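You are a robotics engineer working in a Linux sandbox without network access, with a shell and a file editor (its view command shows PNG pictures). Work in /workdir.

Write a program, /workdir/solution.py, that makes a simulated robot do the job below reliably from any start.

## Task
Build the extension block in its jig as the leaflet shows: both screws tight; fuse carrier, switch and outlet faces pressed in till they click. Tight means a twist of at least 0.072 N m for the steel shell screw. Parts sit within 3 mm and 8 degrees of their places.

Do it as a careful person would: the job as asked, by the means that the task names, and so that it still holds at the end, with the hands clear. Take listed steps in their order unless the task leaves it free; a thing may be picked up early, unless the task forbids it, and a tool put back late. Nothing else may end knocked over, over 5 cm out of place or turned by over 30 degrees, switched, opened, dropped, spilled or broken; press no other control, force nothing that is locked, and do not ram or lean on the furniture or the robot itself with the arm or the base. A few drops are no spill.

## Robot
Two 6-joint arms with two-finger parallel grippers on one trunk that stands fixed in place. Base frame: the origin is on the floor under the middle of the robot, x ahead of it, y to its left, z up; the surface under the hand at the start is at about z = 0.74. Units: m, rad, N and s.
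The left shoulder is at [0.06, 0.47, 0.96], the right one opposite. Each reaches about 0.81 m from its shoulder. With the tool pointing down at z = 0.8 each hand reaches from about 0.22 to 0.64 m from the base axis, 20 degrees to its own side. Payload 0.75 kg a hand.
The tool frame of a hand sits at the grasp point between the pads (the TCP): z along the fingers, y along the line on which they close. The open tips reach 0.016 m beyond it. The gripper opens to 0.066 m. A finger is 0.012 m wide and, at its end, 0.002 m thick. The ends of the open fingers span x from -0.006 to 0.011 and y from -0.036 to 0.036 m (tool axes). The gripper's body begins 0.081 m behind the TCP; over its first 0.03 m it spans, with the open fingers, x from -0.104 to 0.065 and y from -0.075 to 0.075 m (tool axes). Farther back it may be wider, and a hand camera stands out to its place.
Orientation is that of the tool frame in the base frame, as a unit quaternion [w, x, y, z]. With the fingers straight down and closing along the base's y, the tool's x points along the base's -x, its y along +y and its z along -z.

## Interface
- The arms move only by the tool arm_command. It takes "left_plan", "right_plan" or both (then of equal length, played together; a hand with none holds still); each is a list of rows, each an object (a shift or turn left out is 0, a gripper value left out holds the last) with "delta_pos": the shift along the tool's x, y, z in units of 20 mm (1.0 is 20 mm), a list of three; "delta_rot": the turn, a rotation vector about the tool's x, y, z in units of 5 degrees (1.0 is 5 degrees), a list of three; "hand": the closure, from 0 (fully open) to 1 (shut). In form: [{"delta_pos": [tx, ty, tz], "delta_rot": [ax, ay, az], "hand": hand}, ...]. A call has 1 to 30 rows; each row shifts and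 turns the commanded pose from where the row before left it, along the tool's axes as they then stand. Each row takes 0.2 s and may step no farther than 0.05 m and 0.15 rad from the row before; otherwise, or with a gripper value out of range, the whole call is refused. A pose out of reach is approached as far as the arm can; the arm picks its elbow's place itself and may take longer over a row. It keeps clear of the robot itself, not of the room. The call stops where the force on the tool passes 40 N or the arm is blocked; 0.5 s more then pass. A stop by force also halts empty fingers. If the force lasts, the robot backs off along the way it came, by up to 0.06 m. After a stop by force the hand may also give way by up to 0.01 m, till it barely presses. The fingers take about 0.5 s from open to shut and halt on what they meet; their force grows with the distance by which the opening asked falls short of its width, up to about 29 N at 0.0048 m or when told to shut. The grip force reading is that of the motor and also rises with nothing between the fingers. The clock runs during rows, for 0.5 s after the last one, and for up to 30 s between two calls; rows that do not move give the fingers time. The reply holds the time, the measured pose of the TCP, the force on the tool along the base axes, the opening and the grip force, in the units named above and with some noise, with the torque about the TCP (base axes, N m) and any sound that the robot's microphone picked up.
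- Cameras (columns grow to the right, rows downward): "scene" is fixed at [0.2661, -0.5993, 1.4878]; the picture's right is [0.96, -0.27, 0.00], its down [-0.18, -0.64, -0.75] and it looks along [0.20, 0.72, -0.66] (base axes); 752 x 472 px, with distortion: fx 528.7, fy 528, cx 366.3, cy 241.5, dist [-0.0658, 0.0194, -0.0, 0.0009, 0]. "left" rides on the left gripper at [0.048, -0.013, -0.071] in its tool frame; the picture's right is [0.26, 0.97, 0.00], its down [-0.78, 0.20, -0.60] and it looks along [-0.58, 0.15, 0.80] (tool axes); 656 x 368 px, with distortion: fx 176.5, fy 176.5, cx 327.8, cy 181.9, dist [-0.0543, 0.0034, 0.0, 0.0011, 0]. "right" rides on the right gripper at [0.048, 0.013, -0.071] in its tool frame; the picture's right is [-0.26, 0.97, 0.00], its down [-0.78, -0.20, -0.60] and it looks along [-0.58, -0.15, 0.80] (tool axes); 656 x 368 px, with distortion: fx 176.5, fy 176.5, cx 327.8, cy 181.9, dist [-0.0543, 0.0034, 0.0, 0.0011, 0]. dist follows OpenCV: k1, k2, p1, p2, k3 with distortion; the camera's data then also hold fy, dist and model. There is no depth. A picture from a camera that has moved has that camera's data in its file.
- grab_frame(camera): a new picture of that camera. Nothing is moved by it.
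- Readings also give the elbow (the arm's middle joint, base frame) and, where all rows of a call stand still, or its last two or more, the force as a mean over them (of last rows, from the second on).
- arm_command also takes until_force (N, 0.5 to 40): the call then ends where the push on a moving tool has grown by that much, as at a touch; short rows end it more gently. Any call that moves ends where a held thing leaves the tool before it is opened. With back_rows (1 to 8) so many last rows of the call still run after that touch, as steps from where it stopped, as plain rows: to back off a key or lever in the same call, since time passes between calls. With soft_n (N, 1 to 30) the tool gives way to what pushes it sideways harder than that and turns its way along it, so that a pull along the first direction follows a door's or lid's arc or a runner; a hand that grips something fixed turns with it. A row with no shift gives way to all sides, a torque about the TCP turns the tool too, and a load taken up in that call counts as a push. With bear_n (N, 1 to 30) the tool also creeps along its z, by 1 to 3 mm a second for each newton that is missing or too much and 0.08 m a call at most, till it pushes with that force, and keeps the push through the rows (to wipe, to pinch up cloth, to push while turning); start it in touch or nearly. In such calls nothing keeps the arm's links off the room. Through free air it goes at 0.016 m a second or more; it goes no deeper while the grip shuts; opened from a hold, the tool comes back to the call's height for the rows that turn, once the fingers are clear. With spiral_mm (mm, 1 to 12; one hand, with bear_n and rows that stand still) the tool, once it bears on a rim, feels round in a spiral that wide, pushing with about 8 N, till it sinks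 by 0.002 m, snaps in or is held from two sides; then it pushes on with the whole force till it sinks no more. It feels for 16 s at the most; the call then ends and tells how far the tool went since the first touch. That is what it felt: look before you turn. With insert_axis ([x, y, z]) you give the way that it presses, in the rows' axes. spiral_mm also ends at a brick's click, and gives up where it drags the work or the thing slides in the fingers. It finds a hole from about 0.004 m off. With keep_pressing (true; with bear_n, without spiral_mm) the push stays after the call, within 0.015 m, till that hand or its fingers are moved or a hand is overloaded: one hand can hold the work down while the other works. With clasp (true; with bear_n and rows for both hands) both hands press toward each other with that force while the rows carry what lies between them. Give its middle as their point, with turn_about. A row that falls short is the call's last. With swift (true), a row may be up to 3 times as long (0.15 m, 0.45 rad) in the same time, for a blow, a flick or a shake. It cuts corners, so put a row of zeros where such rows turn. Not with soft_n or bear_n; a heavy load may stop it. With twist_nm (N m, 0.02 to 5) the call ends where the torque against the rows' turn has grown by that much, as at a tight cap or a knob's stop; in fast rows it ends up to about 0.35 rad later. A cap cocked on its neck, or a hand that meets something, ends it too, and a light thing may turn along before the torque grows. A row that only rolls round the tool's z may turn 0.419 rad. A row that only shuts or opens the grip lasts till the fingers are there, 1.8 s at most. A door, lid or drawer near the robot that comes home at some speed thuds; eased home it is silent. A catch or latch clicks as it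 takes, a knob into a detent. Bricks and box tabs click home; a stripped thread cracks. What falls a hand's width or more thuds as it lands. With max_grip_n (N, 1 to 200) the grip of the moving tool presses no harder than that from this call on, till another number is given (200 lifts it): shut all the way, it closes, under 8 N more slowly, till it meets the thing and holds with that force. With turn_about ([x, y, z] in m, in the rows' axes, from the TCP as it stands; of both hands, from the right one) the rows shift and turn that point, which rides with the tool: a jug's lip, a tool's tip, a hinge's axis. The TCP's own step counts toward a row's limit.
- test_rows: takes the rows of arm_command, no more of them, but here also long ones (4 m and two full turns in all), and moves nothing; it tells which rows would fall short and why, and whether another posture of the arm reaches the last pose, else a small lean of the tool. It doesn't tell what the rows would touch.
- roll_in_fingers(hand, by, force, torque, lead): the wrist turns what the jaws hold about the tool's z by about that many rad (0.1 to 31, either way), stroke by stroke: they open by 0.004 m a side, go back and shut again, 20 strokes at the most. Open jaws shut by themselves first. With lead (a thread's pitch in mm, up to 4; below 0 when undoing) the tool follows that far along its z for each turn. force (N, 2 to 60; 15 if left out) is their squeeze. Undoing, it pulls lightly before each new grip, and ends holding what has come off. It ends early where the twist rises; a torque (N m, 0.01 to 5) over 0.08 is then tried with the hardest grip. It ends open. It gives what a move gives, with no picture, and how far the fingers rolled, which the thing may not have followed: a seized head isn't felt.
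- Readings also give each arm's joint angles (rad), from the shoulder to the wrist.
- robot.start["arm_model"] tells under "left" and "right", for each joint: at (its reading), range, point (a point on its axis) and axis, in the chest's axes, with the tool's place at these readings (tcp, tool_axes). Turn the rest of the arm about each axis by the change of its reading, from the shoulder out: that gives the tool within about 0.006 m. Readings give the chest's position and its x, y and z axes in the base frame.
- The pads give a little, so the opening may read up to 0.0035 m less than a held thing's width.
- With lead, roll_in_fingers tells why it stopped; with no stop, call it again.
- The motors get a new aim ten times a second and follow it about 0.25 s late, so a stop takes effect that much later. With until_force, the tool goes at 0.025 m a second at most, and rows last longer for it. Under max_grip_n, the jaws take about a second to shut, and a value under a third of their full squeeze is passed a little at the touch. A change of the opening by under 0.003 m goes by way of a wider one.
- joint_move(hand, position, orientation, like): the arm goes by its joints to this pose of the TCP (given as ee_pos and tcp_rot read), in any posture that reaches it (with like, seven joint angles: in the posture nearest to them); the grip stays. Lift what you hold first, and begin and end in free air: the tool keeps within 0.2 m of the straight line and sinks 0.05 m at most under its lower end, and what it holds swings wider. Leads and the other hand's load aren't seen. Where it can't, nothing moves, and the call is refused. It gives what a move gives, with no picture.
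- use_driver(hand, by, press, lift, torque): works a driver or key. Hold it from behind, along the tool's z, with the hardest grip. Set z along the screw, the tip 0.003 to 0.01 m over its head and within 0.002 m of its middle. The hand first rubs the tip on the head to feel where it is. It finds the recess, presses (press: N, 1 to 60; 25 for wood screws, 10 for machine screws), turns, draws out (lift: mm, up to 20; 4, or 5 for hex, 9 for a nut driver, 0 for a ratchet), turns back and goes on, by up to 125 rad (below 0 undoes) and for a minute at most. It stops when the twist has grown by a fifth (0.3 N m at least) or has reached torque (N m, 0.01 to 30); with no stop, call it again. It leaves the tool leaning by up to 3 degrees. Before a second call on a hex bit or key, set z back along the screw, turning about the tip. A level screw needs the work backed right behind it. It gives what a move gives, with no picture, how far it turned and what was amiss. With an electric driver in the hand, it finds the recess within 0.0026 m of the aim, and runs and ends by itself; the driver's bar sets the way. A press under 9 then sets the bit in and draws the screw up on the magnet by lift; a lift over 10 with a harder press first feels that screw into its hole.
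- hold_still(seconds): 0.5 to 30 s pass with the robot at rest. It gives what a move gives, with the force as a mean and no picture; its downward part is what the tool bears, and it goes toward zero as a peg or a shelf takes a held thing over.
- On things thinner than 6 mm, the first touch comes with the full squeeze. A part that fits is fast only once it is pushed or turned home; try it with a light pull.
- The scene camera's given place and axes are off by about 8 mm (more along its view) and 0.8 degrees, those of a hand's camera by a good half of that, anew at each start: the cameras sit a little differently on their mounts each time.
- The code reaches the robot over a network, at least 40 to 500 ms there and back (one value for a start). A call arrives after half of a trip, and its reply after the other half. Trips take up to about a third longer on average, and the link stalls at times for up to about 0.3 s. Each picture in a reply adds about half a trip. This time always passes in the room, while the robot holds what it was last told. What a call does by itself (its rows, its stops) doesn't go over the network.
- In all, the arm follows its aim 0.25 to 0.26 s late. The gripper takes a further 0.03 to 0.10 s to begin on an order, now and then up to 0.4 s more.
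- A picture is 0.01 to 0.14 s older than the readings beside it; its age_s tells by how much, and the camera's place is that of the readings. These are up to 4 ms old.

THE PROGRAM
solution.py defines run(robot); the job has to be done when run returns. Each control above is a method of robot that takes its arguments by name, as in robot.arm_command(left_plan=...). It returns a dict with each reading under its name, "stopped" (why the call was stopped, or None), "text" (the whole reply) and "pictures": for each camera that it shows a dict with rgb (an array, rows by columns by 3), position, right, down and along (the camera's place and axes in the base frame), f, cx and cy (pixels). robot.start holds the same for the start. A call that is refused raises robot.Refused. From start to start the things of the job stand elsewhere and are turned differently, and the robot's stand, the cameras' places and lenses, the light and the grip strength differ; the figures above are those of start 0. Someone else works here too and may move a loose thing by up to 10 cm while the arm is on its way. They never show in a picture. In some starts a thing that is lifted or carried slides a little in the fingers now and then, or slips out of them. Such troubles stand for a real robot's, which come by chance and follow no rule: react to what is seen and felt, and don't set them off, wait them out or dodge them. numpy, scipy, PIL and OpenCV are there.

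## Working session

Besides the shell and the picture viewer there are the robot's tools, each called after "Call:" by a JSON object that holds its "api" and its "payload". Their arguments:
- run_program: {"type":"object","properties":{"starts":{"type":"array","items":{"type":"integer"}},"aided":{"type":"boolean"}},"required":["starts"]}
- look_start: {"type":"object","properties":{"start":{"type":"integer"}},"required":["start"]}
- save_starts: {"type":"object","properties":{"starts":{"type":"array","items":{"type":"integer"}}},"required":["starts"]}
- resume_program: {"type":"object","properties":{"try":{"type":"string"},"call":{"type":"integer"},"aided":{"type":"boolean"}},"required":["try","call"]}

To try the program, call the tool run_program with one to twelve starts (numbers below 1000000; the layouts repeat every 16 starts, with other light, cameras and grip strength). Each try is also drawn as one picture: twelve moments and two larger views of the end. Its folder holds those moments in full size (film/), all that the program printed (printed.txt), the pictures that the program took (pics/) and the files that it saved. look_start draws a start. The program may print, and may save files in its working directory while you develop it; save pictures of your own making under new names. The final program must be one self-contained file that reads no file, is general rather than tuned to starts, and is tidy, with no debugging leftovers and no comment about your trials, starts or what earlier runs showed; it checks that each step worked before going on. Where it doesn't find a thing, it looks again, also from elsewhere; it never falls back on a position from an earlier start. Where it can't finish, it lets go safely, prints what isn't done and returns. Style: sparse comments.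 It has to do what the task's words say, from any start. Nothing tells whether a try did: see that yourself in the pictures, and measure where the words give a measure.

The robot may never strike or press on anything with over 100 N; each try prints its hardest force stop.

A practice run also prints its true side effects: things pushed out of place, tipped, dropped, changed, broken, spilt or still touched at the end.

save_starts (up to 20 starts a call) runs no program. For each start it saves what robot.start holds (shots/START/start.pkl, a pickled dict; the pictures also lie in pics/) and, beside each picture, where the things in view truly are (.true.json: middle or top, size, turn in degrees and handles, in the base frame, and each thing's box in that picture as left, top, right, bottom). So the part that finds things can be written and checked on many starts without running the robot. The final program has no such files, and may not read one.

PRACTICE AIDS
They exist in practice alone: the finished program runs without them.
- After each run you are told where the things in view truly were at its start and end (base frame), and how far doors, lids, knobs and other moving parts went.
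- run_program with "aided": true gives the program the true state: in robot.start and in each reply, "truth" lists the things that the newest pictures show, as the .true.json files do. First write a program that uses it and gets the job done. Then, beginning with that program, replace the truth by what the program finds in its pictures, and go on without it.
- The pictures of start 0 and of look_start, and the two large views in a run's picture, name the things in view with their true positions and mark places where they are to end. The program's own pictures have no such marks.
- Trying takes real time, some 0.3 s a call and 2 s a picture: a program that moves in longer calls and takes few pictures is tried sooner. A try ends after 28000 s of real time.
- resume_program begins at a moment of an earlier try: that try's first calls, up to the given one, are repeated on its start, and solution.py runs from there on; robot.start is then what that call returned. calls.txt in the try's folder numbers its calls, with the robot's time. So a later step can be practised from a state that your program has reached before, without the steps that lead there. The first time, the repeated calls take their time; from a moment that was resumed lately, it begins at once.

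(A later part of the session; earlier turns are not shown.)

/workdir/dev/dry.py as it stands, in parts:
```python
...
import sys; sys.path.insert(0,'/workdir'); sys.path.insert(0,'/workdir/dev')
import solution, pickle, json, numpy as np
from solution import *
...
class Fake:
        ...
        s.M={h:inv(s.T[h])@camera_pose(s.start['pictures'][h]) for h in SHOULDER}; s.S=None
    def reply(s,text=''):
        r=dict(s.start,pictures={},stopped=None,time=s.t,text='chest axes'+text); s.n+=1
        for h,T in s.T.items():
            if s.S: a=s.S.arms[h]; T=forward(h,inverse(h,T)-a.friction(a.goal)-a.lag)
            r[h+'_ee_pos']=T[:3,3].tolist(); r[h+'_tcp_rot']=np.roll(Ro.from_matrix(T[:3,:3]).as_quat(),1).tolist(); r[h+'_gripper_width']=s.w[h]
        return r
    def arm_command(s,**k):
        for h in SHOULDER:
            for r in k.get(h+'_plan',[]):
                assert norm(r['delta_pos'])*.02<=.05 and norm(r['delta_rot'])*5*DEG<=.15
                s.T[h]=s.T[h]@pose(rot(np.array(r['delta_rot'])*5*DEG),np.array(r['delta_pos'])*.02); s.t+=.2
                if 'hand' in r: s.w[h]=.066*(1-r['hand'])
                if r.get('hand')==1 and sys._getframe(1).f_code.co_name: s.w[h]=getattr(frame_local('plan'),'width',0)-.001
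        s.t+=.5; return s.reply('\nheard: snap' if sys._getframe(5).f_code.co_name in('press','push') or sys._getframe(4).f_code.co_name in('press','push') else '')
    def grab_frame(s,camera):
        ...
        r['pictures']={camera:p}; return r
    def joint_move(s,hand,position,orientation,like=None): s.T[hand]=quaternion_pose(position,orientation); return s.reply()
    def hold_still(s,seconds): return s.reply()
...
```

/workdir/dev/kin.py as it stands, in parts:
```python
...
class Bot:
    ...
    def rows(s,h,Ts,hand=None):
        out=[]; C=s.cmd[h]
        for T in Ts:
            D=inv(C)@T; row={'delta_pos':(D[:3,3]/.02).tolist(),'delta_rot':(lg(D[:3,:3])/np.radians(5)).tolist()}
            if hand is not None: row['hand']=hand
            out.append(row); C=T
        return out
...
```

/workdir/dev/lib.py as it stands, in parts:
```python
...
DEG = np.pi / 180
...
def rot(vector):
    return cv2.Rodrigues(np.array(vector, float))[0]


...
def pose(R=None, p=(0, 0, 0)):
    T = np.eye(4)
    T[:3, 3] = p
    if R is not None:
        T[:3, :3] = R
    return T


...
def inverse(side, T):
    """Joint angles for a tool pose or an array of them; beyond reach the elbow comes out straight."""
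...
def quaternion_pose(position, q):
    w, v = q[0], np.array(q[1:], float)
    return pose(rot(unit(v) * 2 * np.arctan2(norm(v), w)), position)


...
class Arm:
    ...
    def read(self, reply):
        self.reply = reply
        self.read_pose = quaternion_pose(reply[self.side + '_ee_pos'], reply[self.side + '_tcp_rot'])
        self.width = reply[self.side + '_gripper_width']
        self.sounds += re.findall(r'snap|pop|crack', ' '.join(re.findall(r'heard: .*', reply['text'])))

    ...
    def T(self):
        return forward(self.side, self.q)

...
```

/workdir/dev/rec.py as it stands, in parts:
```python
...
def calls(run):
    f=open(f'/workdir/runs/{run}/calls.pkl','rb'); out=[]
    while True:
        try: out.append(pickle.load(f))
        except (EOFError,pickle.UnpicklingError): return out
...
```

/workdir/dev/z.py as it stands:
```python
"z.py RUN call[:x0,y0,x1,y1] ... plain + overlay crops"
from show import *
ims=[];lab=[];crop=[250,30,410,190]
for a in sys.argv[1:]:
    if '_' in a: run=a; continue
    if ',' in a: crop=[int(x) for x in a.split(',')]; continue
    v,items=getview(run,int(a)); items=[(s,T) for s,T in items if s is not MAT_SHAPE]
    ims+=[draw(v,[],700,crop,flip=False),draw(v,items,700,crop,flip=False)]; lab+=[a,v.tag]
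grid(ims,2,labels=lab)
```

```bash
cd /workdir/dev; python3 - <<'EOF'
s=open('dry.py').read()
s=s.replace("def reply(s,text=''):","def reply(s,text='',raw=None):").replace("if s.S: a=s.S.arms[h]","if s.S and h!=raw: a=s.S.arms[h]")
s=s.replace("s.T[hand]=quaternion_pose(position,orientation); return s.reply()","s.T[hand]=quaternion_pose(position,orientation); return s.reply(raw=hand)")
s=s.replace("if sys._getframe(5).f_code.co_name in('press','push') or sys._getframe(4).f_code.co_name in('press','push') else ''","if any(f.name in('press','push','press_home') for f in traceback.extract_stack()) else ''").replace("import solution,","import traceback, solution,")
open('dry.py','w').write(s)
EOF
timeout 500 python3 dry.py 5; grep -v "look\|peck" /tmp/log.txt | cut -c1-160 | grep "TROUBLE\|Error\|DONE\|TIGHT\| at \|File" | tail -30
```

```text
time 455.59999999998695 calls 312 pics 63
[9 14s c3]   at [-0.  0. -0.  0.  0.  0.]
[27 40s c4] DONE contact strip true [-205.    0.    9.] yaw 0 tilt 0 z [0, 19] 0.75 0.5 [0. 0. 0. 0. 0. 0.] ['snap']
[35 55s c5]   at [-0.  0. -0.  0.  0.  0.]
[53 81s c6] DONE contact strip true [-205.    0.    9.] yaw 0 tilt 0 z [0, 19] 0.75 0.5 [0. 0. 0. 0. 0. 0.] ['snap']
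[61 93s c7]   at [-0. -0. -0.  0.  0.  0.]
[78 119s c8] DONE switch true [189.  53.  16.] yaw 13 tilt 0 z [0, 32] 0.75 0.5 [0. 0. 0. 0. 0. 0.] ['snap']
[92 152s c10]   at [-0. -0. -0.  0.  0.  0.]
[108 176s c11] DONE fuse carrier true [ 159. -149.   15.] yaw -79 tilt 0 z [0, 30] 0.75 0.5 [0. 0. 0. 0. 0. 0.] ['snap']
[116 188s c12]   at [-0. -0.  0.  0.  0.  0.]
[133 213s c13] DONE cord sleeve true [-103.   64.   10.] yaw 248 tilt 0 z [0, 20] 0.75 0.5 [0. 0. 0. 0. 0. 0.] ['snap']
[141 229s c13]   at [-0.  0. -0.  0.  0.  0.]
[158 250s c14] DONE upper shell true [  -0. -107.    7.] yaw 0 tilt 0 z [0, 14] 0.75 0.5 [0. 0. 0. 0. 0. 0.] ['snap']
[192 317s c20]   at [ 0.  0. -0.  0.  0.  0.]
[209 339s c20] DONE screw true [ -16. -178.   -2.] yaw 49 tilt 0 z [-12, 8] 0.75 0.5 [0. 0. 0. 0. 0. 0.] ['snap']
[216 346s c21]   at [ 0.  0. -0.  0.  0.  0.]
[234 372s c22] DONE screw true [ -16. -178.   -2.] yaw 49 tilt 0 z [-12, 8] 0.75 0.5 [0. 0. 0. 0. 0. 0.] ['snap']
[241 378s c22] at [-0.  0. -0.  0.  0.  0.] [-0.74   0.645  1.506 -0.     0.991  0.031] true [ -16. -178.   -2.] yaw 49 tilt 0 z [-12, 8]
[244 379s c22]    >> roll_in_fingers  the twist at the wrist rose
[249 382s c22] TIGHT true [ -16. -178.   -2.] yaw 49 tilt 0 z [-12, 8]
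[257 393s c23] at [-0. -0. -0.  0.  0.  0.] [ 0.889  0.949  0.916 -0.     1.277  0.089] true [ -16. -178.   -2.] yaw 49 tilt 0 z [-12, 8]
[260 394s c23]    >> roll_in_fingers  the twist at the wrist rose
[265 397s c23] TIGHT true [ -16. -178.   -2.] yaw 49 tilt 0 z [-12, 8]
[273 408s c24]   at [ 0.  0. -0.  0.  0.  0.]
[289 428s c24] DONE outlet face true [-113. -227.   -6.] yaw 235 tilt 0 z [-12, 0] 0.75 0.5 [0. 0. 0. 0. 0. 0.] ['snap']
[296 435s c25]   at [ 0.  0. -0.  0.  0.  0.]
[312 456s c25] DONE outlet face true [-113. -227.   -6.] yaw 235 tilt 0 z [-12, 0] 0.75 0.5 [0. 0. 0. 0. 0. 0.] ['snap']
```

Call:
{"api": "resume_program", "payload": {"try": "011_start5", "call": 430, "aided": true}}

```text
start 5: the program ran to its end; ended at 1650 s after 268 calls; force stops 0; side effects: none; picture: runs/015_start5/film.png
truly, at the start (base frame, m): grey cord sleeve middle [0.614, 0.148, 0.762], turned 158.0 degrees; upper block shell middle [0.443, 0.045, 0.759], turned -90.0 degrees; brass contact strip middle [0.59, 0.25, 0.761], turned -90.0 degrees; brass contact strip middle [0.55, 0.25, 0.761], turned -90.0 degrees; blue fuse carrier middle [0.401, -0.114, 0.767], turned -169.0 degrees; black mains switch middle [0.603, -0.144, 0.768], turned -77.0 degrees; steel shell screw middle [0.339, 0.043, 0.75], turned -117.0 degrees; steel shell screw middle [0.372, 0.061, 0.75], turned -41.0 degrees; pink outlet face middle [0.716, 0.313, 0.746], turned -137.0 degrees; pink outlet face middle [0.35, -0.077, 0.746], turned -90.0 degrees; pink outlet face middle [0.323, 0.158, 0.746], turned 145.0 degrees; cross screwdriver middle [0.444, -0.192, 0.858], turned 92.0 degrees; extension block work board middle [0.505, 0.045, 0.775], turned -90.0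 degrees; panda eye middle [0.478, 0.405, 0.761], turned -90.0 degrees; lower block shell middle [0.55, 0.045, 0.765], turned -90.0 degrees; black panda ear middle [0.424, 0.485, 0.763], turned -90.0 degrees
truly, at the end (base frame, m): grey cord sleeve middle [0.481, 0.149, 0.762], turned 158.0 degrees; upper block shell middle [0.321, 0.046, 0.759], turned -89.0 degrees; brass contact strip middle [0.408, 0.084, 0.764], turned 90.0 degrees; brass contact strip middle [0.427, 0.084, 0.764], turned 90.0 degrees; blue fuse carrier middle [0.372, -0.069, 0.758], turned -179.0 degrees; black mains switch middle [0.417, -0.01, 0.771], turned 90.0 degrees; steel shell screw middle [0.313, 0.263, 0.755], turned 155.0 degrees; steel shell screw middle [0.362, 0.273, 0.755], turned -173.0 degrees; pink outlet face middle [0.716, 0.313, 0.746], turned -137.0 degrees; pink outlet face middle [0.385, 0.207, 0.758], turned 89.0 degrees; pink outlet face middle [0.322, 0.197, 0.758], turned 90.0 degrees; extension block work board middle [0.373, 0.046, 0.775], turned -90.0 degrees; lower block shell middle [0.417, 0.046, 0.765], turned -90.0 degrees; white socket module middle [0.45, -0.32, 0.765], turned -90.0 degrees; cross screwdriver middle [0.574, -0.289, 0.858], turned 92.0 degrees; cream switch module middle [0.45, -0.375, 0.768], turned -90.0 degrees
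```

```bash
cd /workdir; grep -v "   look\|CHECKP" runs/015_start5/log.txt | sed 's/ c[0-9]*\]/]/; s/, /,/g' | cut -c1-175 | head -130
```

```text
[1 1146s] plan contact strip 0.36
[1 1146s] pick contact strip left cost 0.36 0.36 tilt 0.16 q [-0.561  0.525  1.825  0.003  0.79   0.99 ]
[6 1159s]   refit contact strip 1.16 0.56 0.77 [-0.7 -0.7 -0.1 -0.4 -1.8 -0.7] err [ 1. -1.  0.] tilt 0/0 yaw 90/-90.0
[9 1164s]   at [-0.3 -1.  -0.2 -3.3  1.2  3.8]
[10 1166s]   width 2.7 [-0.9 -0.9 -0.9 -4.7  2.7  3.7]
[16 1179s]   held contact strip [0.46] [-0.4 -0.2  0.4 -0.9 -1.3 -0. ] tilt 0.74 0
[17 1182s]    peck [0.0,2.3,8.0,0.0] -> [-1.2,1.9,4.3,0.0] miss [-1.0,-0.3,-2.9,0.0] -812.54 true z 2 c [-2,3,2] t 1
[18 1185s]    peck [0.0,2.3,8.0,0.0] -> [-0.4,2.2,7.2,-0.1] miss [-1.3,-0.4,-3.6,-0.0] -813.16 true z 6 c [-1,3,6] t 1
[19 1187s]    peck [0.0,2.3,5.0,0.0] -> [-0.2,1.8,5.4,0.0] miss [-1.4,-0.7,-3.6,-0.0] -813.14 true z 4 c [-1,3,4] t 1
[20 1190s]    peck [0.0,2.3,3.0,0.0] -> [0.2,2.5,3.8,-0.1] miss [-1.3,-0.6,-3.6,-0.1] -812.65 true z 2 c [-1,4,2] t 1
[21 1192s]    peck [0.0,2.3,1.0,0.0] -> [-0.5,2.1,2.6,-0.0] miss [-1.7,-0.7,-3.6,-0.1] -813.07 true z 1 c [-1,3,1] t 1
[22 1194s]    peck [0.0,2.3,-1.0,0.0] -> [-0.0,3.3,1.1,0.2] miss [-1.7,-0.0,-3.6,0.0] -812.14 true z -0 c [-1,5,-1] t 1
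[23 1197s]    peck [0.0,2.3,-3.0,0.0] -> [-0.3,3.0,1.0,0.0] miss [-1.9,0.5,-3.6,0.1] -811.21 true z -1 c [-1,5,-1] t 1
[24 1197s]   held contact strip [0.49 0.5  0.45] [-0.8 -0.3 -1.  -3.6 -2.7  0. ] tilt 0.86 1
[24 1197s]   on rim 1.02 [-0.2,4.4,2.1,-0.0] true z -3 c [-2,5,-3] t 1
[25 1200s]    peck [0.4,0.3,-3.5,-0.0] -> [-1.0,-0.7,-2.5,-0.1] miss [-2.9,-0.3,-3.6,0.0] -809.62 true z -5 c [-2,-1,-5] t 1
[26 1201s]    sink [0. 0.] [-0.9,-0.6,-3.3,-0.1] true z -6 c [-2,-1,-6] t 0
[27 1202s]    sink [0. 0.] [-0.8,-0.6,-3.7,-0.1] true z -6 c [-2,-1,-7] t 0
[28 1204s]    sink [1.3 0. ] [0.9,-0.7,-3.5,0.1] true z -6 c [0,-1,-7] t 0
[29 1204s]    sink [-1.3  0. ] [1.0,0.4,-3.4,0.3] true z -6 c [0,1,-6] t 0
[30 1206s]    sink [0.  1.3] [0.3,1.1,-3.3,0.6] true z -6 c [-1,1,-6] t 0
[31 1207s]    sink [ 0.  -1.3] [0.9,1.0,-3.5,0.7] true z -6 c [0,1,-7] t 0
[32 1208s]    sink [2.5 0. ] [0.8,1.1,-3.9,1.1] true z -6 c [0,1,-7] t 1
[33 1210s]    sink [-2.5  0. ] [0.8,1.3,-3.8,1.1] true z -6 c [0,1,-7] t 0
[34 1212s]    peck [0.4,0.3,-3.5,-0.0] -> [-0.1,-0.3,-2.0,0.1] miss [-3.2,-0.8,-3.6,0.1] -810.27 true z -4 c [-1,-1,-5] t 0
[35 1214s]    sink [0. 0.] [-0.2,0.0,-3.4,0.1] true z -6 c [-1,-1,-6] t 0
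[36 1214s]    sink [0. 0.] [0.2,0.4,-3.6,0.1] true z -6 c [-1,1,-7] t 0
[37 1216s]    sink [0. 0.] [0.9,0.5,-3.8,0.1] true z -6 c [0,1,-7] t 0
[38 1217s]    sink [1.3 0. ] [1.2,1.1,-3.4,-0.1] true z -6 c [0,1,-7] t 1
[39 1218s]    sink [-1.3  0. ] [1.1,1.2,-3.3,0.1] true z -6 c [0,1,-7] t 0
[40 1219s]    sink [0.  1.3] [1.0,1.2,-3.5,0.3] true z -6 c [0,1,-7] t 0
[41 1220s]    sink [ 0.  -1.3] [1.1,1.1,-3.3,0.3] true z -6 c [0,1,-6] t 0
[42 1221s]    sink [2.5 0. ] [1.2,1.1,-3.4,0.1] true z -6 c [0,1,-7] t 0
[43 1223s]    sink [-2.5  0. ] [1.1,1.2,-3.3,0.2] true z -6 c [0,1,-6] t 0
[44 1226s]    peck [0.5,0.4,-3.5,-0.2] -> [-0.3,-0.5,-3.4,-0.4] miss [-3.7,-1.4,-3.6,-0.1] -808.32 true z -6 c [-1,-1,-6] t 0
[45 1227s]    sink [0. 0.] [0.6,1.2,-3.6,-0.4] true z -6 c [-1,1,-7] t 0
[46 1228s]    sink [0. 0.] [0.9,1.3,-3.6,-0.2] true z -6 c [0,1,-7] t 0
[47 1229s]    sink [1.3 0. ] [1.0,1.3,-3.6,-0.1] true z -6 c [0,1,-7] t 1
[48 1230s]    sink [-1.3  0. ] [1.0,1.4,-3.5,0.1] true z -6 c [0,1,-7] t 0
[49 1231s]    sink [0.  1.3] [1.0,1.3,-3.6,0.1] true z -6 c [0,1,-7] t 0
[50 1232s]    sink [ 0.  -1.3] [1.1,1.3,-3.5,0.3] true z -6 c [0,1,-7] t 0
[51 1234s]    sink [2.5 0. ] [1.1,1.1,-3.6,0.5] true z -6 c [0,1,-7] t 1
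[52 1235s]    sink [-2.5  0. ] [1.1,1.3,-3.5,0.6] true z -6 c [0,1,-7] t 0
[53 1238s]    peck [0.5,0.5,-3.5,-0.3] -> [1.9,0.9,2.0,-0.4] miss [-2.7,-1.1,-3.6,-0.1] -811.02 true z -1 c [1,1,-1] t 1
[54 1240s]    peck [0.0,2.3,2.0,0.0] -> [-0.5,2.0,4.0,0.4] miss [-3.1,-1.3,-3.6,0.1] -810.1 true z 1 c [-1,1,1] t 1
[55 1243s]    peck [0.0,2.3,0.0,0.0] -> [1.0,3.3,3.2,-0.2] miss [-2.4,-0.6,-3.6,-0.0] -809.24 true z 1 c [0,3,0] t 1
[56 1245s]    peck [0.0,2.3,-2.0,0.0] -> [-0.3,1.2,1.7,0.3] miss [-2.6,-1.4,-3.6,0.2] -809.64 true z -1 c [-1,1,-1] t 0
[57 1248s]    peck [0.0,2.3,-4.0,0.0] -> [0.3,1.5,1.8,-0.2] miss [-2.4,-1.9,-3.6,0.0] -810.86 true z -1 c [0,1,-1] t 0
[58 1248s]   held contact strip [0.44 0.44 0.43] [ 0.1 -0.1 -1.5 -2.7 -1.1 -1.6] tilt 1.1 0
[58 1248s]   on rim 1.52 [-0.3,0.3,3.1,0.0] true z -4 c [0,1,-4] t 0
[59 1251s]    peck [-0.1,0.7,-3.5,0.0] -> [1.2,2.3,4.3,-0.1] miss [-1.5,-0.8,-3.6,-0.1] -809.85 true z 1 c [1,3,0] t 0
[60 1253s]    peck [0.0,2.3,2.0,0.0] -> [-0.8,1.7,5.1,0.0] miss [-2.1,-1.2,-3.6,-0.1] -809.94 true z 1 c [-1,2,1] t 0
[61 1256s]    peck [0.0,2.3,0.0,0.0] -> [0.3,2.4,4.6,0.0] miss [-1.8,-1.1,-3.6,-0.1] -809.55 true z 1 c [0,3,1] t 1
[62 1256s]   held contact strip [0.44 0.43 0.39] [-0.   0.8  4.6 -0.6  0.6  1.8] tilt 0.54 1
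[62 1256s]   on rim -4.58 [0.3,1.7,0.1,-0.1] true z 1 c [0,3,1] t 1
[63 1259s]    peck [0.3,0.5,-3.5,0.0] -> [0.2,0.6,-0.2,-0.1] miss [-1.9,-1.1,-3.6,-0.2] -808.55 true z 1 c [0,2,0] t 1
[64 1262s]    peck [1.3,0.4,-3.5,0.0] -> [1.1,-0.1,-0.3,0.2] miss [-2.0,-1.4,-3.6,-0.0] -808.05 true z -0 c [0,2,0] t 0
[65 1264s]    peck [-0.6,0.6,-3.5,-0.1] -> [-0.6,0.8,-0.0,-0.3] miss [-1.9,-1.3,-3.6,-0.2] -808.11 true z 1 c [-1,2,1] t 1
[66 1267s]    peck [0.9,0.6,-3.5,-0.0] -> [0.3,0.3,-0.6,0.0] miss [-2.3,-1.4,-3.6,-0.1] -808.19 true z -0 c [0,2,0] t 0
[67 1269s]    peck [1.5,0.6,-3.5,-0.1] -> [-0.4,-0.9,-1.9,-0.3] miss [-3.6,-2.5,-3.6,-0.3] -807.95 true z -1 c [-1,1,-1] t 0
[68 1271s]    sink [0. 0.] [0.2,-0.7,-3.0,-0.3] true z -2 c [0,1,-2] t 0
[69 1272s]    sink [0. 0.] [0.4,-0.8,-3.9,-0.1] true z -3 c [0,1,-4] t 0
[70 1273s]    sink [0. 0.] [0.5,-0.7,-4.3,-0.2] true z -4 c [0,1,-4] t 0
[71 1274s]    sink [1.3 0. ] [0.5,-0.7,-4.4,0.0] true z -4 c [0,1,-4] t 1
[72 1275s]    sink [-1.3  0. ] [0.1,-0.6,-5.1,0.1] true z -4 c [0,1,-5] t 0
[73 1276s]    sink [0.  1.3] [0.3,-0.6,-4.8,0.2] true z -4 c [0,1,-4] t 0
[74 1277s]    sink [ 0.  -1.3] [0.3,-0.4,-5.9,0.2] true z -5 c [0,1,-6] t 0
[74 1277s] IN contact strip [0.3,-0.4,-5.9,0.2] true z -5 c [0,1,-6] t 0
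[75 1279s]    press 1 [-0.2,-1.3,-7.0,0.2] true z -6 c [-1,-1,-7] t 0 []
[76 1280s]    press 3 [-0.3,-1.3,-7.0,0.2] true z -6 c [-1,-1,-7] t 0 []
[80 1285s] DONE contact strip true [-39.   9.  12.] yaw 180 tilt 0 z [3,22] 0.58 0.53 [-0.4  1.6  0.2 -0.   3.8 -0.2] []
[80 1285s] plan contact strip 0.36
[80 1285s] pick contact strip left cost 0.36 0.36 tilt 0.44 q [-0.513  0.606  1.669  0.004  0.86   1.037]
[85 1300s]   refit contact strip 1.05 0.52 0.67 [-2.  -0.6 -0.2  0.4 -2.1  1.2] err [ 1. -1.  0.] tilt 1/8 yaw 90/-90.0
[88 1305s]   at [ 0.   0.1  1.2  0.2 -1.5 -5.2]
[89 1307s]   width 2.8 [ 0.3  0.4  1.1  3.  -1.7 -5.1]
[95 1320s]   held contact strip [0.44] [ 0.  -0.   0.1  0.9  0.4  1.8] tilt 0.15 0
[97 1324s]    peck [0.0,2.3,8.0,0.0] -> [-0.4,0.5,4.2,-0.1] miss [-0.3,-1.5,-3.1,-0.1] -837.18 true z 4 c [-2,0,4] t 0
[98 1327s]    peck [0.0,2.3,8.0,0.0] -> [-1.1,2.7,8.3,-0.1] miss [-1.2,-1.2,-2.8,-0.1] -836.71 true z 8 c [-3,2,8] t 1
[99 1329s]    peck [0.0,2.3,5.0,0.0] -> [0.4,1.9,5.4,-0.1] miss [-0.9,-1.4,-2.8,-0.2] -837.03 true z 5 c [-2,2,5] t 0
[100 1332s]    peck [0.0,2.3,3.0,0.0] -> [0.6,2.2,3.3,0.1] miss [-0.5,-1.5,-2.8,-0.1] -836.75 true z 3 c [-2,2,3] t 0
[101 1334s]    peck [0.0,2.3,1.0,0.0] -> [-0.9,1.4,1.3,0.1] miss [-1.1,-2.1,-2.8,-0.0] -836.95 true z 1 c [-3,1,1] t 1
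[102 1337s]    peck [0.0,2.3,-1.0,0.0] -> [0.0,3.9,-0.0,0.1] miss [-1.1,-1.0,-2.8,0.0] -836.31 true z -0 c [-2,3,0] t 1
[103 1339s]    peck [0.0,2.3,-3.0,0.0] -> [0.2,3.5,-1.8,-0.1] miss [-1.0,-0.2,-2.8,-0.1] -836.16 true z -2 c [-2,4,-2] t 1
[104 1342s]    peck [0.0,2.3,-5.0,0.0] -> [-1.5,3.4,-4.0,0.2] miss [-2.0,0.6,-2.8,0.1] -832.32 true z -4 c [-4,4,-4] t 1
[105 1344s]    peck [0.0,2.3,-7.0,0.0] -> [0.7,3.1,-4.5,0.4] miss [-1.6,1.1,-2.8,0.3] -832.97 true z -4 c [-1,4,-5] t 1
[106 1344s]   held contact strip [0.48 0.48 0.46] [ 1.2 -0.6 -4.1 -0.9 -1.   0.3] tilt 0.07 1
[106 1344s]   on rim 4.09 [1.2,4.5,-0.4,0.4] true z -4 c [-1,4,-5] t 1
[107 1348s]    peck [0.4,0.4,-3.5,0.0] -> [0.6,-0.3,-2.1,0.1] miss [-1.4,0.6,-2.8,0.4] -831.91 true z -6 c [-1,-1,-7] t 0
[108 1349s]    sink [0. 0.] [0.7,-0.3,-2.2,0.1] true z -6 c [-1,-1,-7] t 0
[109 1350s]    sink [0. 0.] [0.8,-0.2,-2.2,-0.1] true z -6 c [-1,-1,-7] t 0
[110 1351s]    sink [1.3 0. ] [1.9,0.6,-1.9,-0.1] true z -6 c [-1,0,-7] t 1
[111 1352s]    sink [-1.3  0. ] [1.8,0.9,-1.8,-0.2] true z -6 c [-1,0,-7] t 0
[112 1354s]    sink [0.  1.3] [1.5,1.5,-2.2,-0.2] true z -6 c [-1,0,-7] t 0
[113 1355s]    sink [ 0.  -1.3] [1.8,1.2,-2.1,-0.6] true z -6 c [-1,0,-7] t 0
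[114 1356s]    sink [2.5 0. ] [2.5,0.1,-2.2,-0.7] true z -6 c [0,0,-7] t 0
[115 1357s]    sink [-2.5  0. ] [0.4,0.6,-2.2,-0.9] true z -6 c [-2,0,-7] t 0
[116 1360s]    peck [0.4,0.4,-3.5,-0.0] -> [0.6,-0.7,-0.8,-0.3] miss [-1.3,-0.2,-2.8,0.2] -834.19 true z -5 c [-1,-1,-5] t 0
[117 1363s]    peck [0.4,0.5,-3.5,0.1] -> [0.7,-0.2,-1.8,0.1] miss [-1.1,-0.6,-2.8,0.2] -833.64 true z -6 c [-1,-1,-6] t 0
[118 1364s]    sink [0. 0.] [0.6,-0.2,-2.2,0.1] true z -6 c [-1,-1,-7] t 0
[119 1365s]    sink [0. 0.] [0.7,-0.2,-2.2,0.1] true z -6 c [-1,-1,-7] t 0
[120 1366s]    sink [1.3 0. ] [1.5,0.3,-2.1,-0.1] true z -6 c [0,0,-7] t 0
[121 1367s]    sink [-1.3  0. ] [1.6,0.6,-1.9,-0.1] true z -6 c [-1,0,-7] t 0
[122 1368s]    sink [0.  1.3] [1.5,1.1,-2.5,-0.2] true z -6 c [-1,-1,-7] t 0
[123 1370s]    sink [ 0.  -1.3] [1.9,0.9,-2.3,-0.6] true z -6 c [-1,-1,-6] t 0
[124 1371s]    sink [2.5 0. ] [2.8,1.3,-2.2,-0.6] true z -6 c [0,0,-7] t 1
[125 1372s]    sink [-2.5  0. ] [1.9,1.4,-2.0,-0.9] true z -6 c [-1,0,-6] t 0
[126 1375s]    peck [0.3,0.5,-3.5,0.1] -> [1.1,-0.1,-1.5,-0.1] miss [-0.5,-1.0,-2.8,0.1] -835.74 true z -6 c [-2,-1,-6] t 0
[127 1376s]    sink [0. 0.] [0.8,0.0,-2.3,-0.1] true z -6 c [-2,-1,-7] t 0
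[128 1377s]    sink [0. 0.] [0.7,-0.0,-2.3,-0.3] true z -6 c [-2,-1,-7] t 0
[129 1378s]    sink [1.3 0. ] [1.6,0.2,-2.1,-0.4] true z -6 c [-1,0,-7] t 0
[130 1379s]    sink [-1.3  0. ] [1.7,0.3,-2.0,-0.4] true z -6 c [-1,0,-7] t 0
[131 1380s]    sink [0.  1.3] [1.5,0.7,-2.1,-0.6] true z -6 c [-1,-1,-7] t 0
[132 1381s]    sink [ 0.  -1.3] [1.6,0.0,-2.0,-0.6] true z -6 c [-1,0,-7] t 0
[133 1383s]    sink [2.5 0. ] [2.5,0.3,-2.2,-0.7] true z -6 c [0,0,-7] t 1
[134 1384s]    sink [-2.5  0. ] [1.5,1.1,-2.0,-0.7] true z -6 c [-1,0,-6] t 0
[135 1386s]    peck [0.3,0.5,-3.5,-0.2] -> [0.6,-0.5,-1.6,-0.2] miss [-0.3,-1.8,-2.8,0.1] -834.75 true z -6 c [-2,-1,-6] t 0
[136 1388s]    sink [0. 0.] [0.7,-0.2,-2.1,-0.2] true z -6 c [-1,-1,-6] t 0
[137 1389s]    sink [0. 0.] [1.4,0.7,-2.2,-0.3] true z -6 c [-1,0,-7] t 0
[138 1390s]    sink [1.3 0. ] [2.3,1.3,-2.1,-0.4] true z -6 c [0,0,-7] t 0
[139 1391s]    sink [-1.3  0. ] [2.3,1.8,-2.0,-0.4] true z -6 c [0,0,-7] t 0
[140 1392s]    sink [0.  1.3] [2.3,1.7,-2.2,-0.2] true z -6 c [0,0,-7] t 0
[141 1394s]    sink [ 0.  -1.3] [2.6,1.5,-2.0,-0.6] true z -6 c [0,0,-6] t 0
[142 1395s]    sink [2.5 0. ] [2.6,1.1,-2.1,-0.6] true z -6 c [0,0,-6] t 1
[143 1396s]    sink [-2.5  0. ] [0.8,1.7,-2.1,-0.6] true z -6 c [-2,0,-7] t 0
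[144 1399s]    peck [0.3,0.5,-3.5,-0.1] -> [0.7,0.1,-0.8,-0.4] miss [-0.0,-2.1,-2.8,-0.2] -836.69 true z -5 c [-2,0,-5] t 0
[145 1401s]    peck [0.1,0.5,-3.5,0.1] -> [0.3,0.5,-0.2,0.2] miss [0.1,-2.1,-2.8,-0.0] -835.83 true z -4 c [-2,0,-5] t 1
[146 1404s]    peck [-0.2,0.5,-3.5,0.1] -> [0.2,-0.0,-0.4,-0.1] miss [0.4,-2.5,-2.8,-0.2] -837.26 true z -5 c [-1,-1,-5] t 1
[147 1407s]    peck [-0.3,0.5,-3.5,0.1] -> [0.2,0.4,-0.9,-0.1] miss [0.8,-2.6,-2.8,-0.3] -837.46 true z -5 c [-1,0,-5] t 1
[148 1409s]    peck [0.0,2.3,2.0,0.0] -> [-1.0,2.2,5.0,0.3] miss [0.1,-2.7,-2.8,-0.1] -837.96 true z 1 c [-3,1,1] t 1
```

```bash
cd /workdir; grep -v "   look\|CHECKP" runs/015_start5/log.txt | sed 's/ c[0-9]*\]/]/; s/, /,/g; s/miss.*true/true/' | cut -c1-150 | tail -n +131 | awk '/DONE contact/{f=1} f||/IN|TROUB|rim/' | head -90
```

```text
[150 1412s]   on rim -5.24 [-1.2,1.4,-0.3,-0.1] true z 1 c [-2,2,0] t 1
[155 1421s] IN contact strip [0.4,0.5,-6.5,-0.1] true z -5 c [-1,0,-6] t 0
[161 1429s] DONE contact strip true [-38. -10.  12.] yaw 180 tilt 0 z [3,22] 0.56 0.56 [-0.2  0.9  0.1 -0.2 10.4  0.7] []
[161 1429s] plan switch 0.12
[161 1429s] pick switch right cost 0.12 0.03 tilt 7.5 q [ 0.897  0.82   1.255 -0.023  1.196 -0.155]
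[166 1441s]   refit switch 1.23 0.41 0.73 [ 6.   5.4 -0.2 -0.5  0.9 -1.3] err [-1. -1. -1.] tilt 0/0 yaw -120/-122.0
[170 1445s]   refit switch 1.21 0.41 0.72 [  0.4   0.5  -0.4   0.9   0.4 -32.2] err [-1. -0. -1.] tilt 0/0 yaw -122/-122.0
[174 1452s]   at [ 0.3 -0.5 -0.6  1.   2.9  3.2]
[175 1454s]   width 24.7 [ 1.2 -0.2 -0.9 -0.8  1.6 -1.2]
[181 1466s]   held switch [0.46 0.41 0.31 0.2 ] [-0.6  0.4  0.3  3.6  2.9 -0.8] tilt 0.31 0
[182 1470s]    peck [1.6,2.0,8.0,0.0] -> [1.3,2.2,5.0,-0.2] true z 5 c [1,2,7] t 1
[183 1472s]    peck [1.6,2.0,8.0,0.0] -> [-0.2,4.7,5.1,0.3] true z 5 c [0,4,7] t 1
[184 1475s]    peck [1.6,2.0,5.0,0.0] -> [1.4,1.7,4.9,-0.1] true z 5 c [2,2,6] t 1
[185 1477s]    peck [1.6,2.0,3.0,0.0] -> [2.7,1.7,4.5,0.2] true z 5 c [3,1,6] t 1
[186 1477s]   held switch [0.38 0.45 0.47] [-2.2  0.1  4.1 -0.5  8.4  1.4] tilt 1.0 1
[186 1477s]   on rim -4.42 [1.5,1.6,0.4,0.1] true z 5 c [3,2,6] t 1
[187 1480s]    peck [0.5,-0.3,-3.5,0.0] -> [-0.2,0.3,-3.1,-0.0] true z 1 c [2,0,2] t 1
[187 1480s] IN switch [-0.2,0.3,-3.1,-0.0] true z 1 c [2,0,2] t 1
[188 1482s]    >> arm_command  heard: snap
[188 1482s]    press 4 [-2.1,0.9,-11.6,0.0] true z -7 c [0,0,-6] t 2 ['snap']
[192 1487s] DONE switch true [56. -1. 19.] yaw 180 tilt 0 z [3,35] 0.51 0.48 [ 0.3 -0.5 -0.6 -6.  -3.1 -0.3] ['snap']
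[199 1507s] plan fuse carrier 2.83
[199 1507s]   rest 0.37 0.89
[199 1507s] pick fuse carrier right cost 0.37 0.03 tilt 7.5 q [ 1.065  0.587  1.715 -0.11   0.939 -0.678]
[203 1514s]   refit fuse carrier 1.14 0.49 0.87 [ 0.3  0.3 -0.1 -0.3  0.   5.5] err [ 0.  0. -0.] tilt 0/0 yaw -167/-167.0
[206 1519s]   at [ 0.5  0.8  0.1  5.2  1.1 -2.5]
[207 1521s]   width 10.7 [-0.1  1.2 -1.1 10.9  1.9 -5.1]
[212 1531s]   held fuse carrier [0.46 0.44 0.27 0.16] [-0.8  0.5  0.8  2.1 -3.7  0.1] tilt 0.47 0
[215 1536s] set down fuse carrier [135.  -45.   -0.2] [ 0.3  1.1 -1.4  4.7  3.7 -5.3] 1
[218 1542s]    err [ 1.  0. -0.] tilt 0/0 yaw -90/-91.0
[218 1542s] plan fuse carrier 0.89
[218 1542s] pick fuse carrier right cost 0.89 0.62 tilt 15.0 q [ 0.957  0.882  1.138 -0.157  1.338 -0.576]
[223 1552s]   refit fuse carrier 1.17 0.51 0.87 [ -0.2   0.3   0.1   0.2  -0.2 -15.7] err [ 1.  0. -0.] tilt 0/0 yaw -91/-91.0
[227 1558s]   at [-0.4  1.2  0.4  4.6  6.1  2.9]
[228 1560s]   width 26.7 [0.2 1.9 1.9 6.1 4.8 4.3]
[234 1575s]   held fuse carrier [0.28 0.25 0.53 0.54] [-1.1  0.1  7.9  0.3  5.8  0.7] tilt 0.39 4
[237 1582s]    peck [1.6,2.0,8.0,0.0] -> [2.4,4.7,4.8,0.2] true z 12 c [3,5,12] t 3
[238 1584s]    peck [1.6,2.0,8.0,0.0] -> [2.4,2.4,7.3,0.3] true z 14 c [3,3,15] t 4
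[239 1586s]    peck [1.6,2.0,5.0,0.0] -> [0.3,2.0,2.4,-0.1] true z 9 c [1,3,10] t 4
[240 1589s]    peck [1.6,2.0,3.0,0.0] -> [2.0,1.2,2.8,-0.1] true z 10 c [3,2,10] t 4
[241 1592s]    peck [1.6,2.0,1.0,0.0] -> [1.7,2.4,-0.1,0.1] true z 7 c [2,3,7] t 4
[242 1594s]    peck [1.6,2.0,-1.0,0.0] -> [3.0,2.1,-0.5,-0.1] true z 7 c [3,2,7] t 3
[243 1597s]    peck [1.6,2.0,-3.0,0.0] -> [0.7,1.9,-3.5,0.1] true z 4 c [1,2,4] t 4
[244 1599s]    peck [1.6,2.0,-5.0,0.0] -> [0.2,2.2,-7.2,-0.2] true z 0 c [1,3,0] t 4
[245 1602s]    peck [1.6,2.0,-7.0,0.0] -> [0.9,2.5,-7.4,0.2] true z -1 c [2,2,0] t 4
[245 1602s] TROUBLE the fuse carrier found no rim
[251 1619s]   held fuse carrier [0.35 0.37 0.4  0.03] [-2.2  0.1  4.4  0.1 -8.8 -0. ] tilt 0.32 4
[254 1624s] set down fuse carrier [135.  -45.   -0.2] [0.2 0.9 0.8 4.5 2.9 0. ] 4
[257 1629s]    err [  0. -19.   9.] tilt 0/90 yaw -90/-179.0
[257 1629s] plan fuse carrier 0.89
[257 1629s] pick fuse carrier right cost 0.89 0.62 tilt 15.0 q [ 0.957  0.881  1.139 -0.157  1.337 -0.576]
[261 1632s]   refit fuse carrier 0.6 0.15 0.43 [  -1.3    5.1   -0.1    1.    -0.1 -210.4] err [ -1. -14.   9.] tilt 0/90 yaw -102/-179.0
[261 1632s] TROUBLE the fuse carrier is not where it was
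[268 1650s]   find 1.11 err [-0.  0. -0.] tilt 90/90 yaw 2/-179.0
[268 1650s] Traceback (most recent call last):
  File "solution.py",line 2057,in run
    assert S.install(kind,seat); checkpoint(S,f'{kind.name} {k}')
           ~~~~~~~~~^^^^^^^^^^^
AssertionError
```

```bash
cd /workdir/dev; cat > d7.py <<'EOF'
from dbg import *
from rec import *
np.set_printoptions(precision=0,suppress=True,linewidth=200,formatter={'float':lambda x:f'{x:5.1f}'})
run,side=sys.argv[1],sys.argv[2]; R=[tuple(map(int,a.split('-'))) for a in sys.argv[3:] if a[0]!='v']
L=calls(run); A=None; q0=None
for n,(name,kw,r) in enumerate(L):
    if side+'_ee_pos' not in r: continue
    T=quaternion_pose(r[side+'_ee_pos'],r[side+'_tcp_rot']); A0=A; rows=[]
    if name=='joint_move' and kw['hand']==side: A=T
    elif side+'_plan' in kw and A is not None:
        for row in kw[side+'_plan']: A=A@pose(rot(np.array(row['delta_rot'])*5*DEG),np.array(row['delta_pos'])*.02); rows.append(inverse(side,A))
    q=inverse(side,T)
    if A0 is not None and any(a<=n<b for a,b in R):
        print(f'{n:3d}',name[:3],f"{len(rows):2d}",'dq',(inverse(side,A)-q)*1e3,'mv',(q-q0)*1e3,r[side+'_ft_force'])
        if 'v' in sys.argv:
            for c in rows: print('        ',(c-rows[-1])*1e3)
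    q0=q
EOF
python3 d7.py 015_start5 right 179-188 233-246; python3 d7.py 015_start5 right 240-241 v;  python3 d7.py 015_start5 left 95-103;  python3 d7.py 015_start5 left 100-101 v; python3 z.py 015_start5 260,70,410,210 234
```

```text
179 joi  0 dq [  0.0   0.0   0.0   0.0   0.0   0.0] mv [ -0.8   8.6   6.3   1.3  -0.7  -2.2] [-1.2, -2.4, 1.9]
180 arm  2 dq [  0.1   0.9  -3.2   3.0  -0.4  -1.3] mv [  0.1  17.2  11.8   1.0 -41.1   1.0] [-0.2, 0.0, 2.4]
182 arm  8 dq [  0.1  -2.1   3.9   3.7  -4.4 -10.3] mv [ -0.1  17.6 -19.4  14.9   4.9   3.4] [-2.5, -1.8, 2.4]
183 arm  8 dq [ -0.4  -1.8  -4.3   0.7  -6.7  -4.4] mv [  0.5  -2.1   3.6   2.8   9.0  -8.5] [-6.9, -8.0, 1.2]
184 arm  8 dq [ -0.0  -0.1  -6.1   2.0  -2.7  -6.7] mv [ -0.3  10.2 -19.6  -5.2   5.1   8.2] [-6.2, -5.4, 3.8]
185 arm  8 dq [  0.1   5.1 -11.6  -1.5   5.5  -1.5] mv [ -0.1  -2.2   6.5   4.7 -12.1  -7.2] [1.0, 1.6, 2.7]
187 arm  8 dq [ -0.6  -2.0  -0.5   1.9  -9.2  -5.5] mv [  0.7  21.6 -32.4 -13.3  28.9   9.5] [-5.2, -5.8, 2.6]
233 arm  2 dq [ -3.6  -1.9  -9.1  -2.5  -5.7   1.9] mv [ -3.2  26.6 -15.9  11.8 -23.1 -17.2] [-9.0, -9.6, 2.8]
235 arm  5 dq [  7.1 -30.4  -6.1  -9.8   1.2  19.9] mv [  0.1  -9.3 -10.5  -7.5  18.8  11.5] [8.6, 7.6, -5.0]
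236 arm  2 dq [  6.1 -29.2   5.0  -2.7  -5.7  14.6] mv [  1.0  -1.2   1.9  -7.1   1.0   5.2] [9.7, 9.3, -3.2]
237 arm  8 dq [ -2.6   3.3  -8.3  -0.8   5.5  -1.2] mv [  2.6   2.1  17.2  24.1 -20.0  -5.4] [1.3, 1.1, 2.8]
238 arm  8 dq [ -2.1   1.4  -5.4  -4.3   5.1   4.2] mv [ -0.5   1.0 -11.5  -8.0   8.5   3.4] [-1.0, 0.2, 3.8]
239 arm  8 dq [ -2.4  -7.5   5.8   2.5  -7.1  -3.7] mv [  0.3  10.3  -5.7  -9.3   4.7  11.1] [0.0, 1.1, 2.3]
240 arm  8 dq [ -1.9  -1.0  -0.2   0.7   0.5  -1.5] mv [ -0.5  -0.2   0.8   5.0  -8.4  -4.9] [1.1, 2.3, 2.9]
241 arm  8 dq [ -1.3  -2.1  -1.1  -3.5   0.4   2.2] mv [ -0.7   1.6   7.1   6.0  -6.3  -6.1] [-0.9, -0.1, 3.7]
242 arm  8 dq [ -1.7  -0.4   0.1  -6.6   1.8   1.0] mv [  0.4   1.8  -1.1   2.1  -5.1   1.8] [0.5, 1.5, 3.7]
243 arm  9 dq [ -2.0   1.3  -6.1  -2.0   5.6   2.7] mv [  0.3  -1.7  12.7  -7.5 -10.3  -3.2] [1.3, 0.9, 3.3]
244 arm  9 dq [ -1.7  -4.1   0.1   1.0  -2.7  -2.9] mv [ -0.3  10.1  -8.2  -0.3   5.5   5.9] [-3.3, -3.5, 2.2]
245 arm 10 dq [ -1.8  -1.1   0.7   1.4  -8.4  -0.2] mv [  0.1   4.2  -7.6   2.3   5.8  -5.5] [-8.7, -9.3, 5.8]
240 arm  8 dq [ -1.9  -1.0  -0.2   0.7   0.5  -1.5] mv [ -0.5  -0.2   0.8   5.0  -8.4  -4.9] [1.1, 2.3, 2.9]
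         [ -0.0 -41.9 -11.4 -11.3  17.3  16.9]
         [  0.0 -41.2 -24.4 -16.9  24.8  31.1]
         [  0.0 -41.2 -24.4 -16.9  24.8  31.1]
         [  0.0 -41.2  -6.4  -1.9  24.8   4.1]
         [  0.0  -9.7  -4.7  -1.5  14.1   3.1]
         [  0.0  -6.5  -3.0  -1.0   9.3   2.0]
         [  0.0  -3.3  -1.5  -0.5   4.7   1.0]
         [  0.0   0.0   0.0   0.0   0.0   0.0]
 96 arm  2 dq [  5.1 -25.8  -0.6  -1.5  -1.3   6.9] mv [  3.7  -0.2   2.6  -4.7  -2.5   6.0] [5.3, -5.9, -3.0]
 97 arm  8 dq [  0.2  -0.7  -3.3   2.0   0.6   2.0] mv [ -0.2  13.1  -4.9   6.6  -6.0  -0.3] [0.1, -0.2, 2.9]
 98 arm  8 dq [ -0.3   4.9 -10.2  -2.9   5.6   2.9] mv [  0.5  -6.9  -2.2   9.4   5.3  -4.1] [-0.2, -0.6, 2.3]
 99 arm  8 dq [  0.0   3.3  -6.0   0.0   1.2   0.6] mv [ -0.3   8.6  -5.6  -6.9  -1.1   3.0] [0.4, -1.1, 2.7]
100 arm  8 dq [ -0.3   2.0  -3.8   2.1   0.4   1.1] mv [  0.3   4.5  -0.8  -0.0  -3.7  -2.5] [-0.8, -0.9, 2.4]
101 arm  8 dq [ -0.1   5.2  -9.9   1.5   1.2   3.7] mv [ -0.2  -0.5   8.5   2.1  -5.9  -2.5] [-2.1, 1.9, 4.0]
102 arm  8 dq [ -0.7   4.5  -6.0  -2.9   1.8   5.6] mv [  0.6   7.2  -9.1   4.7  -1.9  -0.2] [0.2, 0.2, 2.5]
100 arm  8 dq [ -0.3   2.0  -3.8   2.1   0.4   1.1] mv [  0.3   4.5  -0.8  -0.0  -3.7  -2.5] [-0.8, -0.9, 2.4]
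         [ -0.0 -38.3 -16.8  -2.1  21.4   2.1]
         [ -0.0 -41.9 -22.4  14.9  25.5 -26.8]
         [ -0.0 -41.9 -22.4  14.9  25.5 -26.8]
         [ -0.0 -41.8  -4.4  -0.1  25.5   0.2]
         [ -0.0 -11.4  -3.2  -0.1  14.6   0.2]
         [ -0.0  -7.6  -2.1  -0.1   9.7   0.1]
         [  0.0  -3.8  -1.0  -0.0   4.8   0.1]
         [  0.0   0.0   0.0   0.0   0.0   0.0]
```

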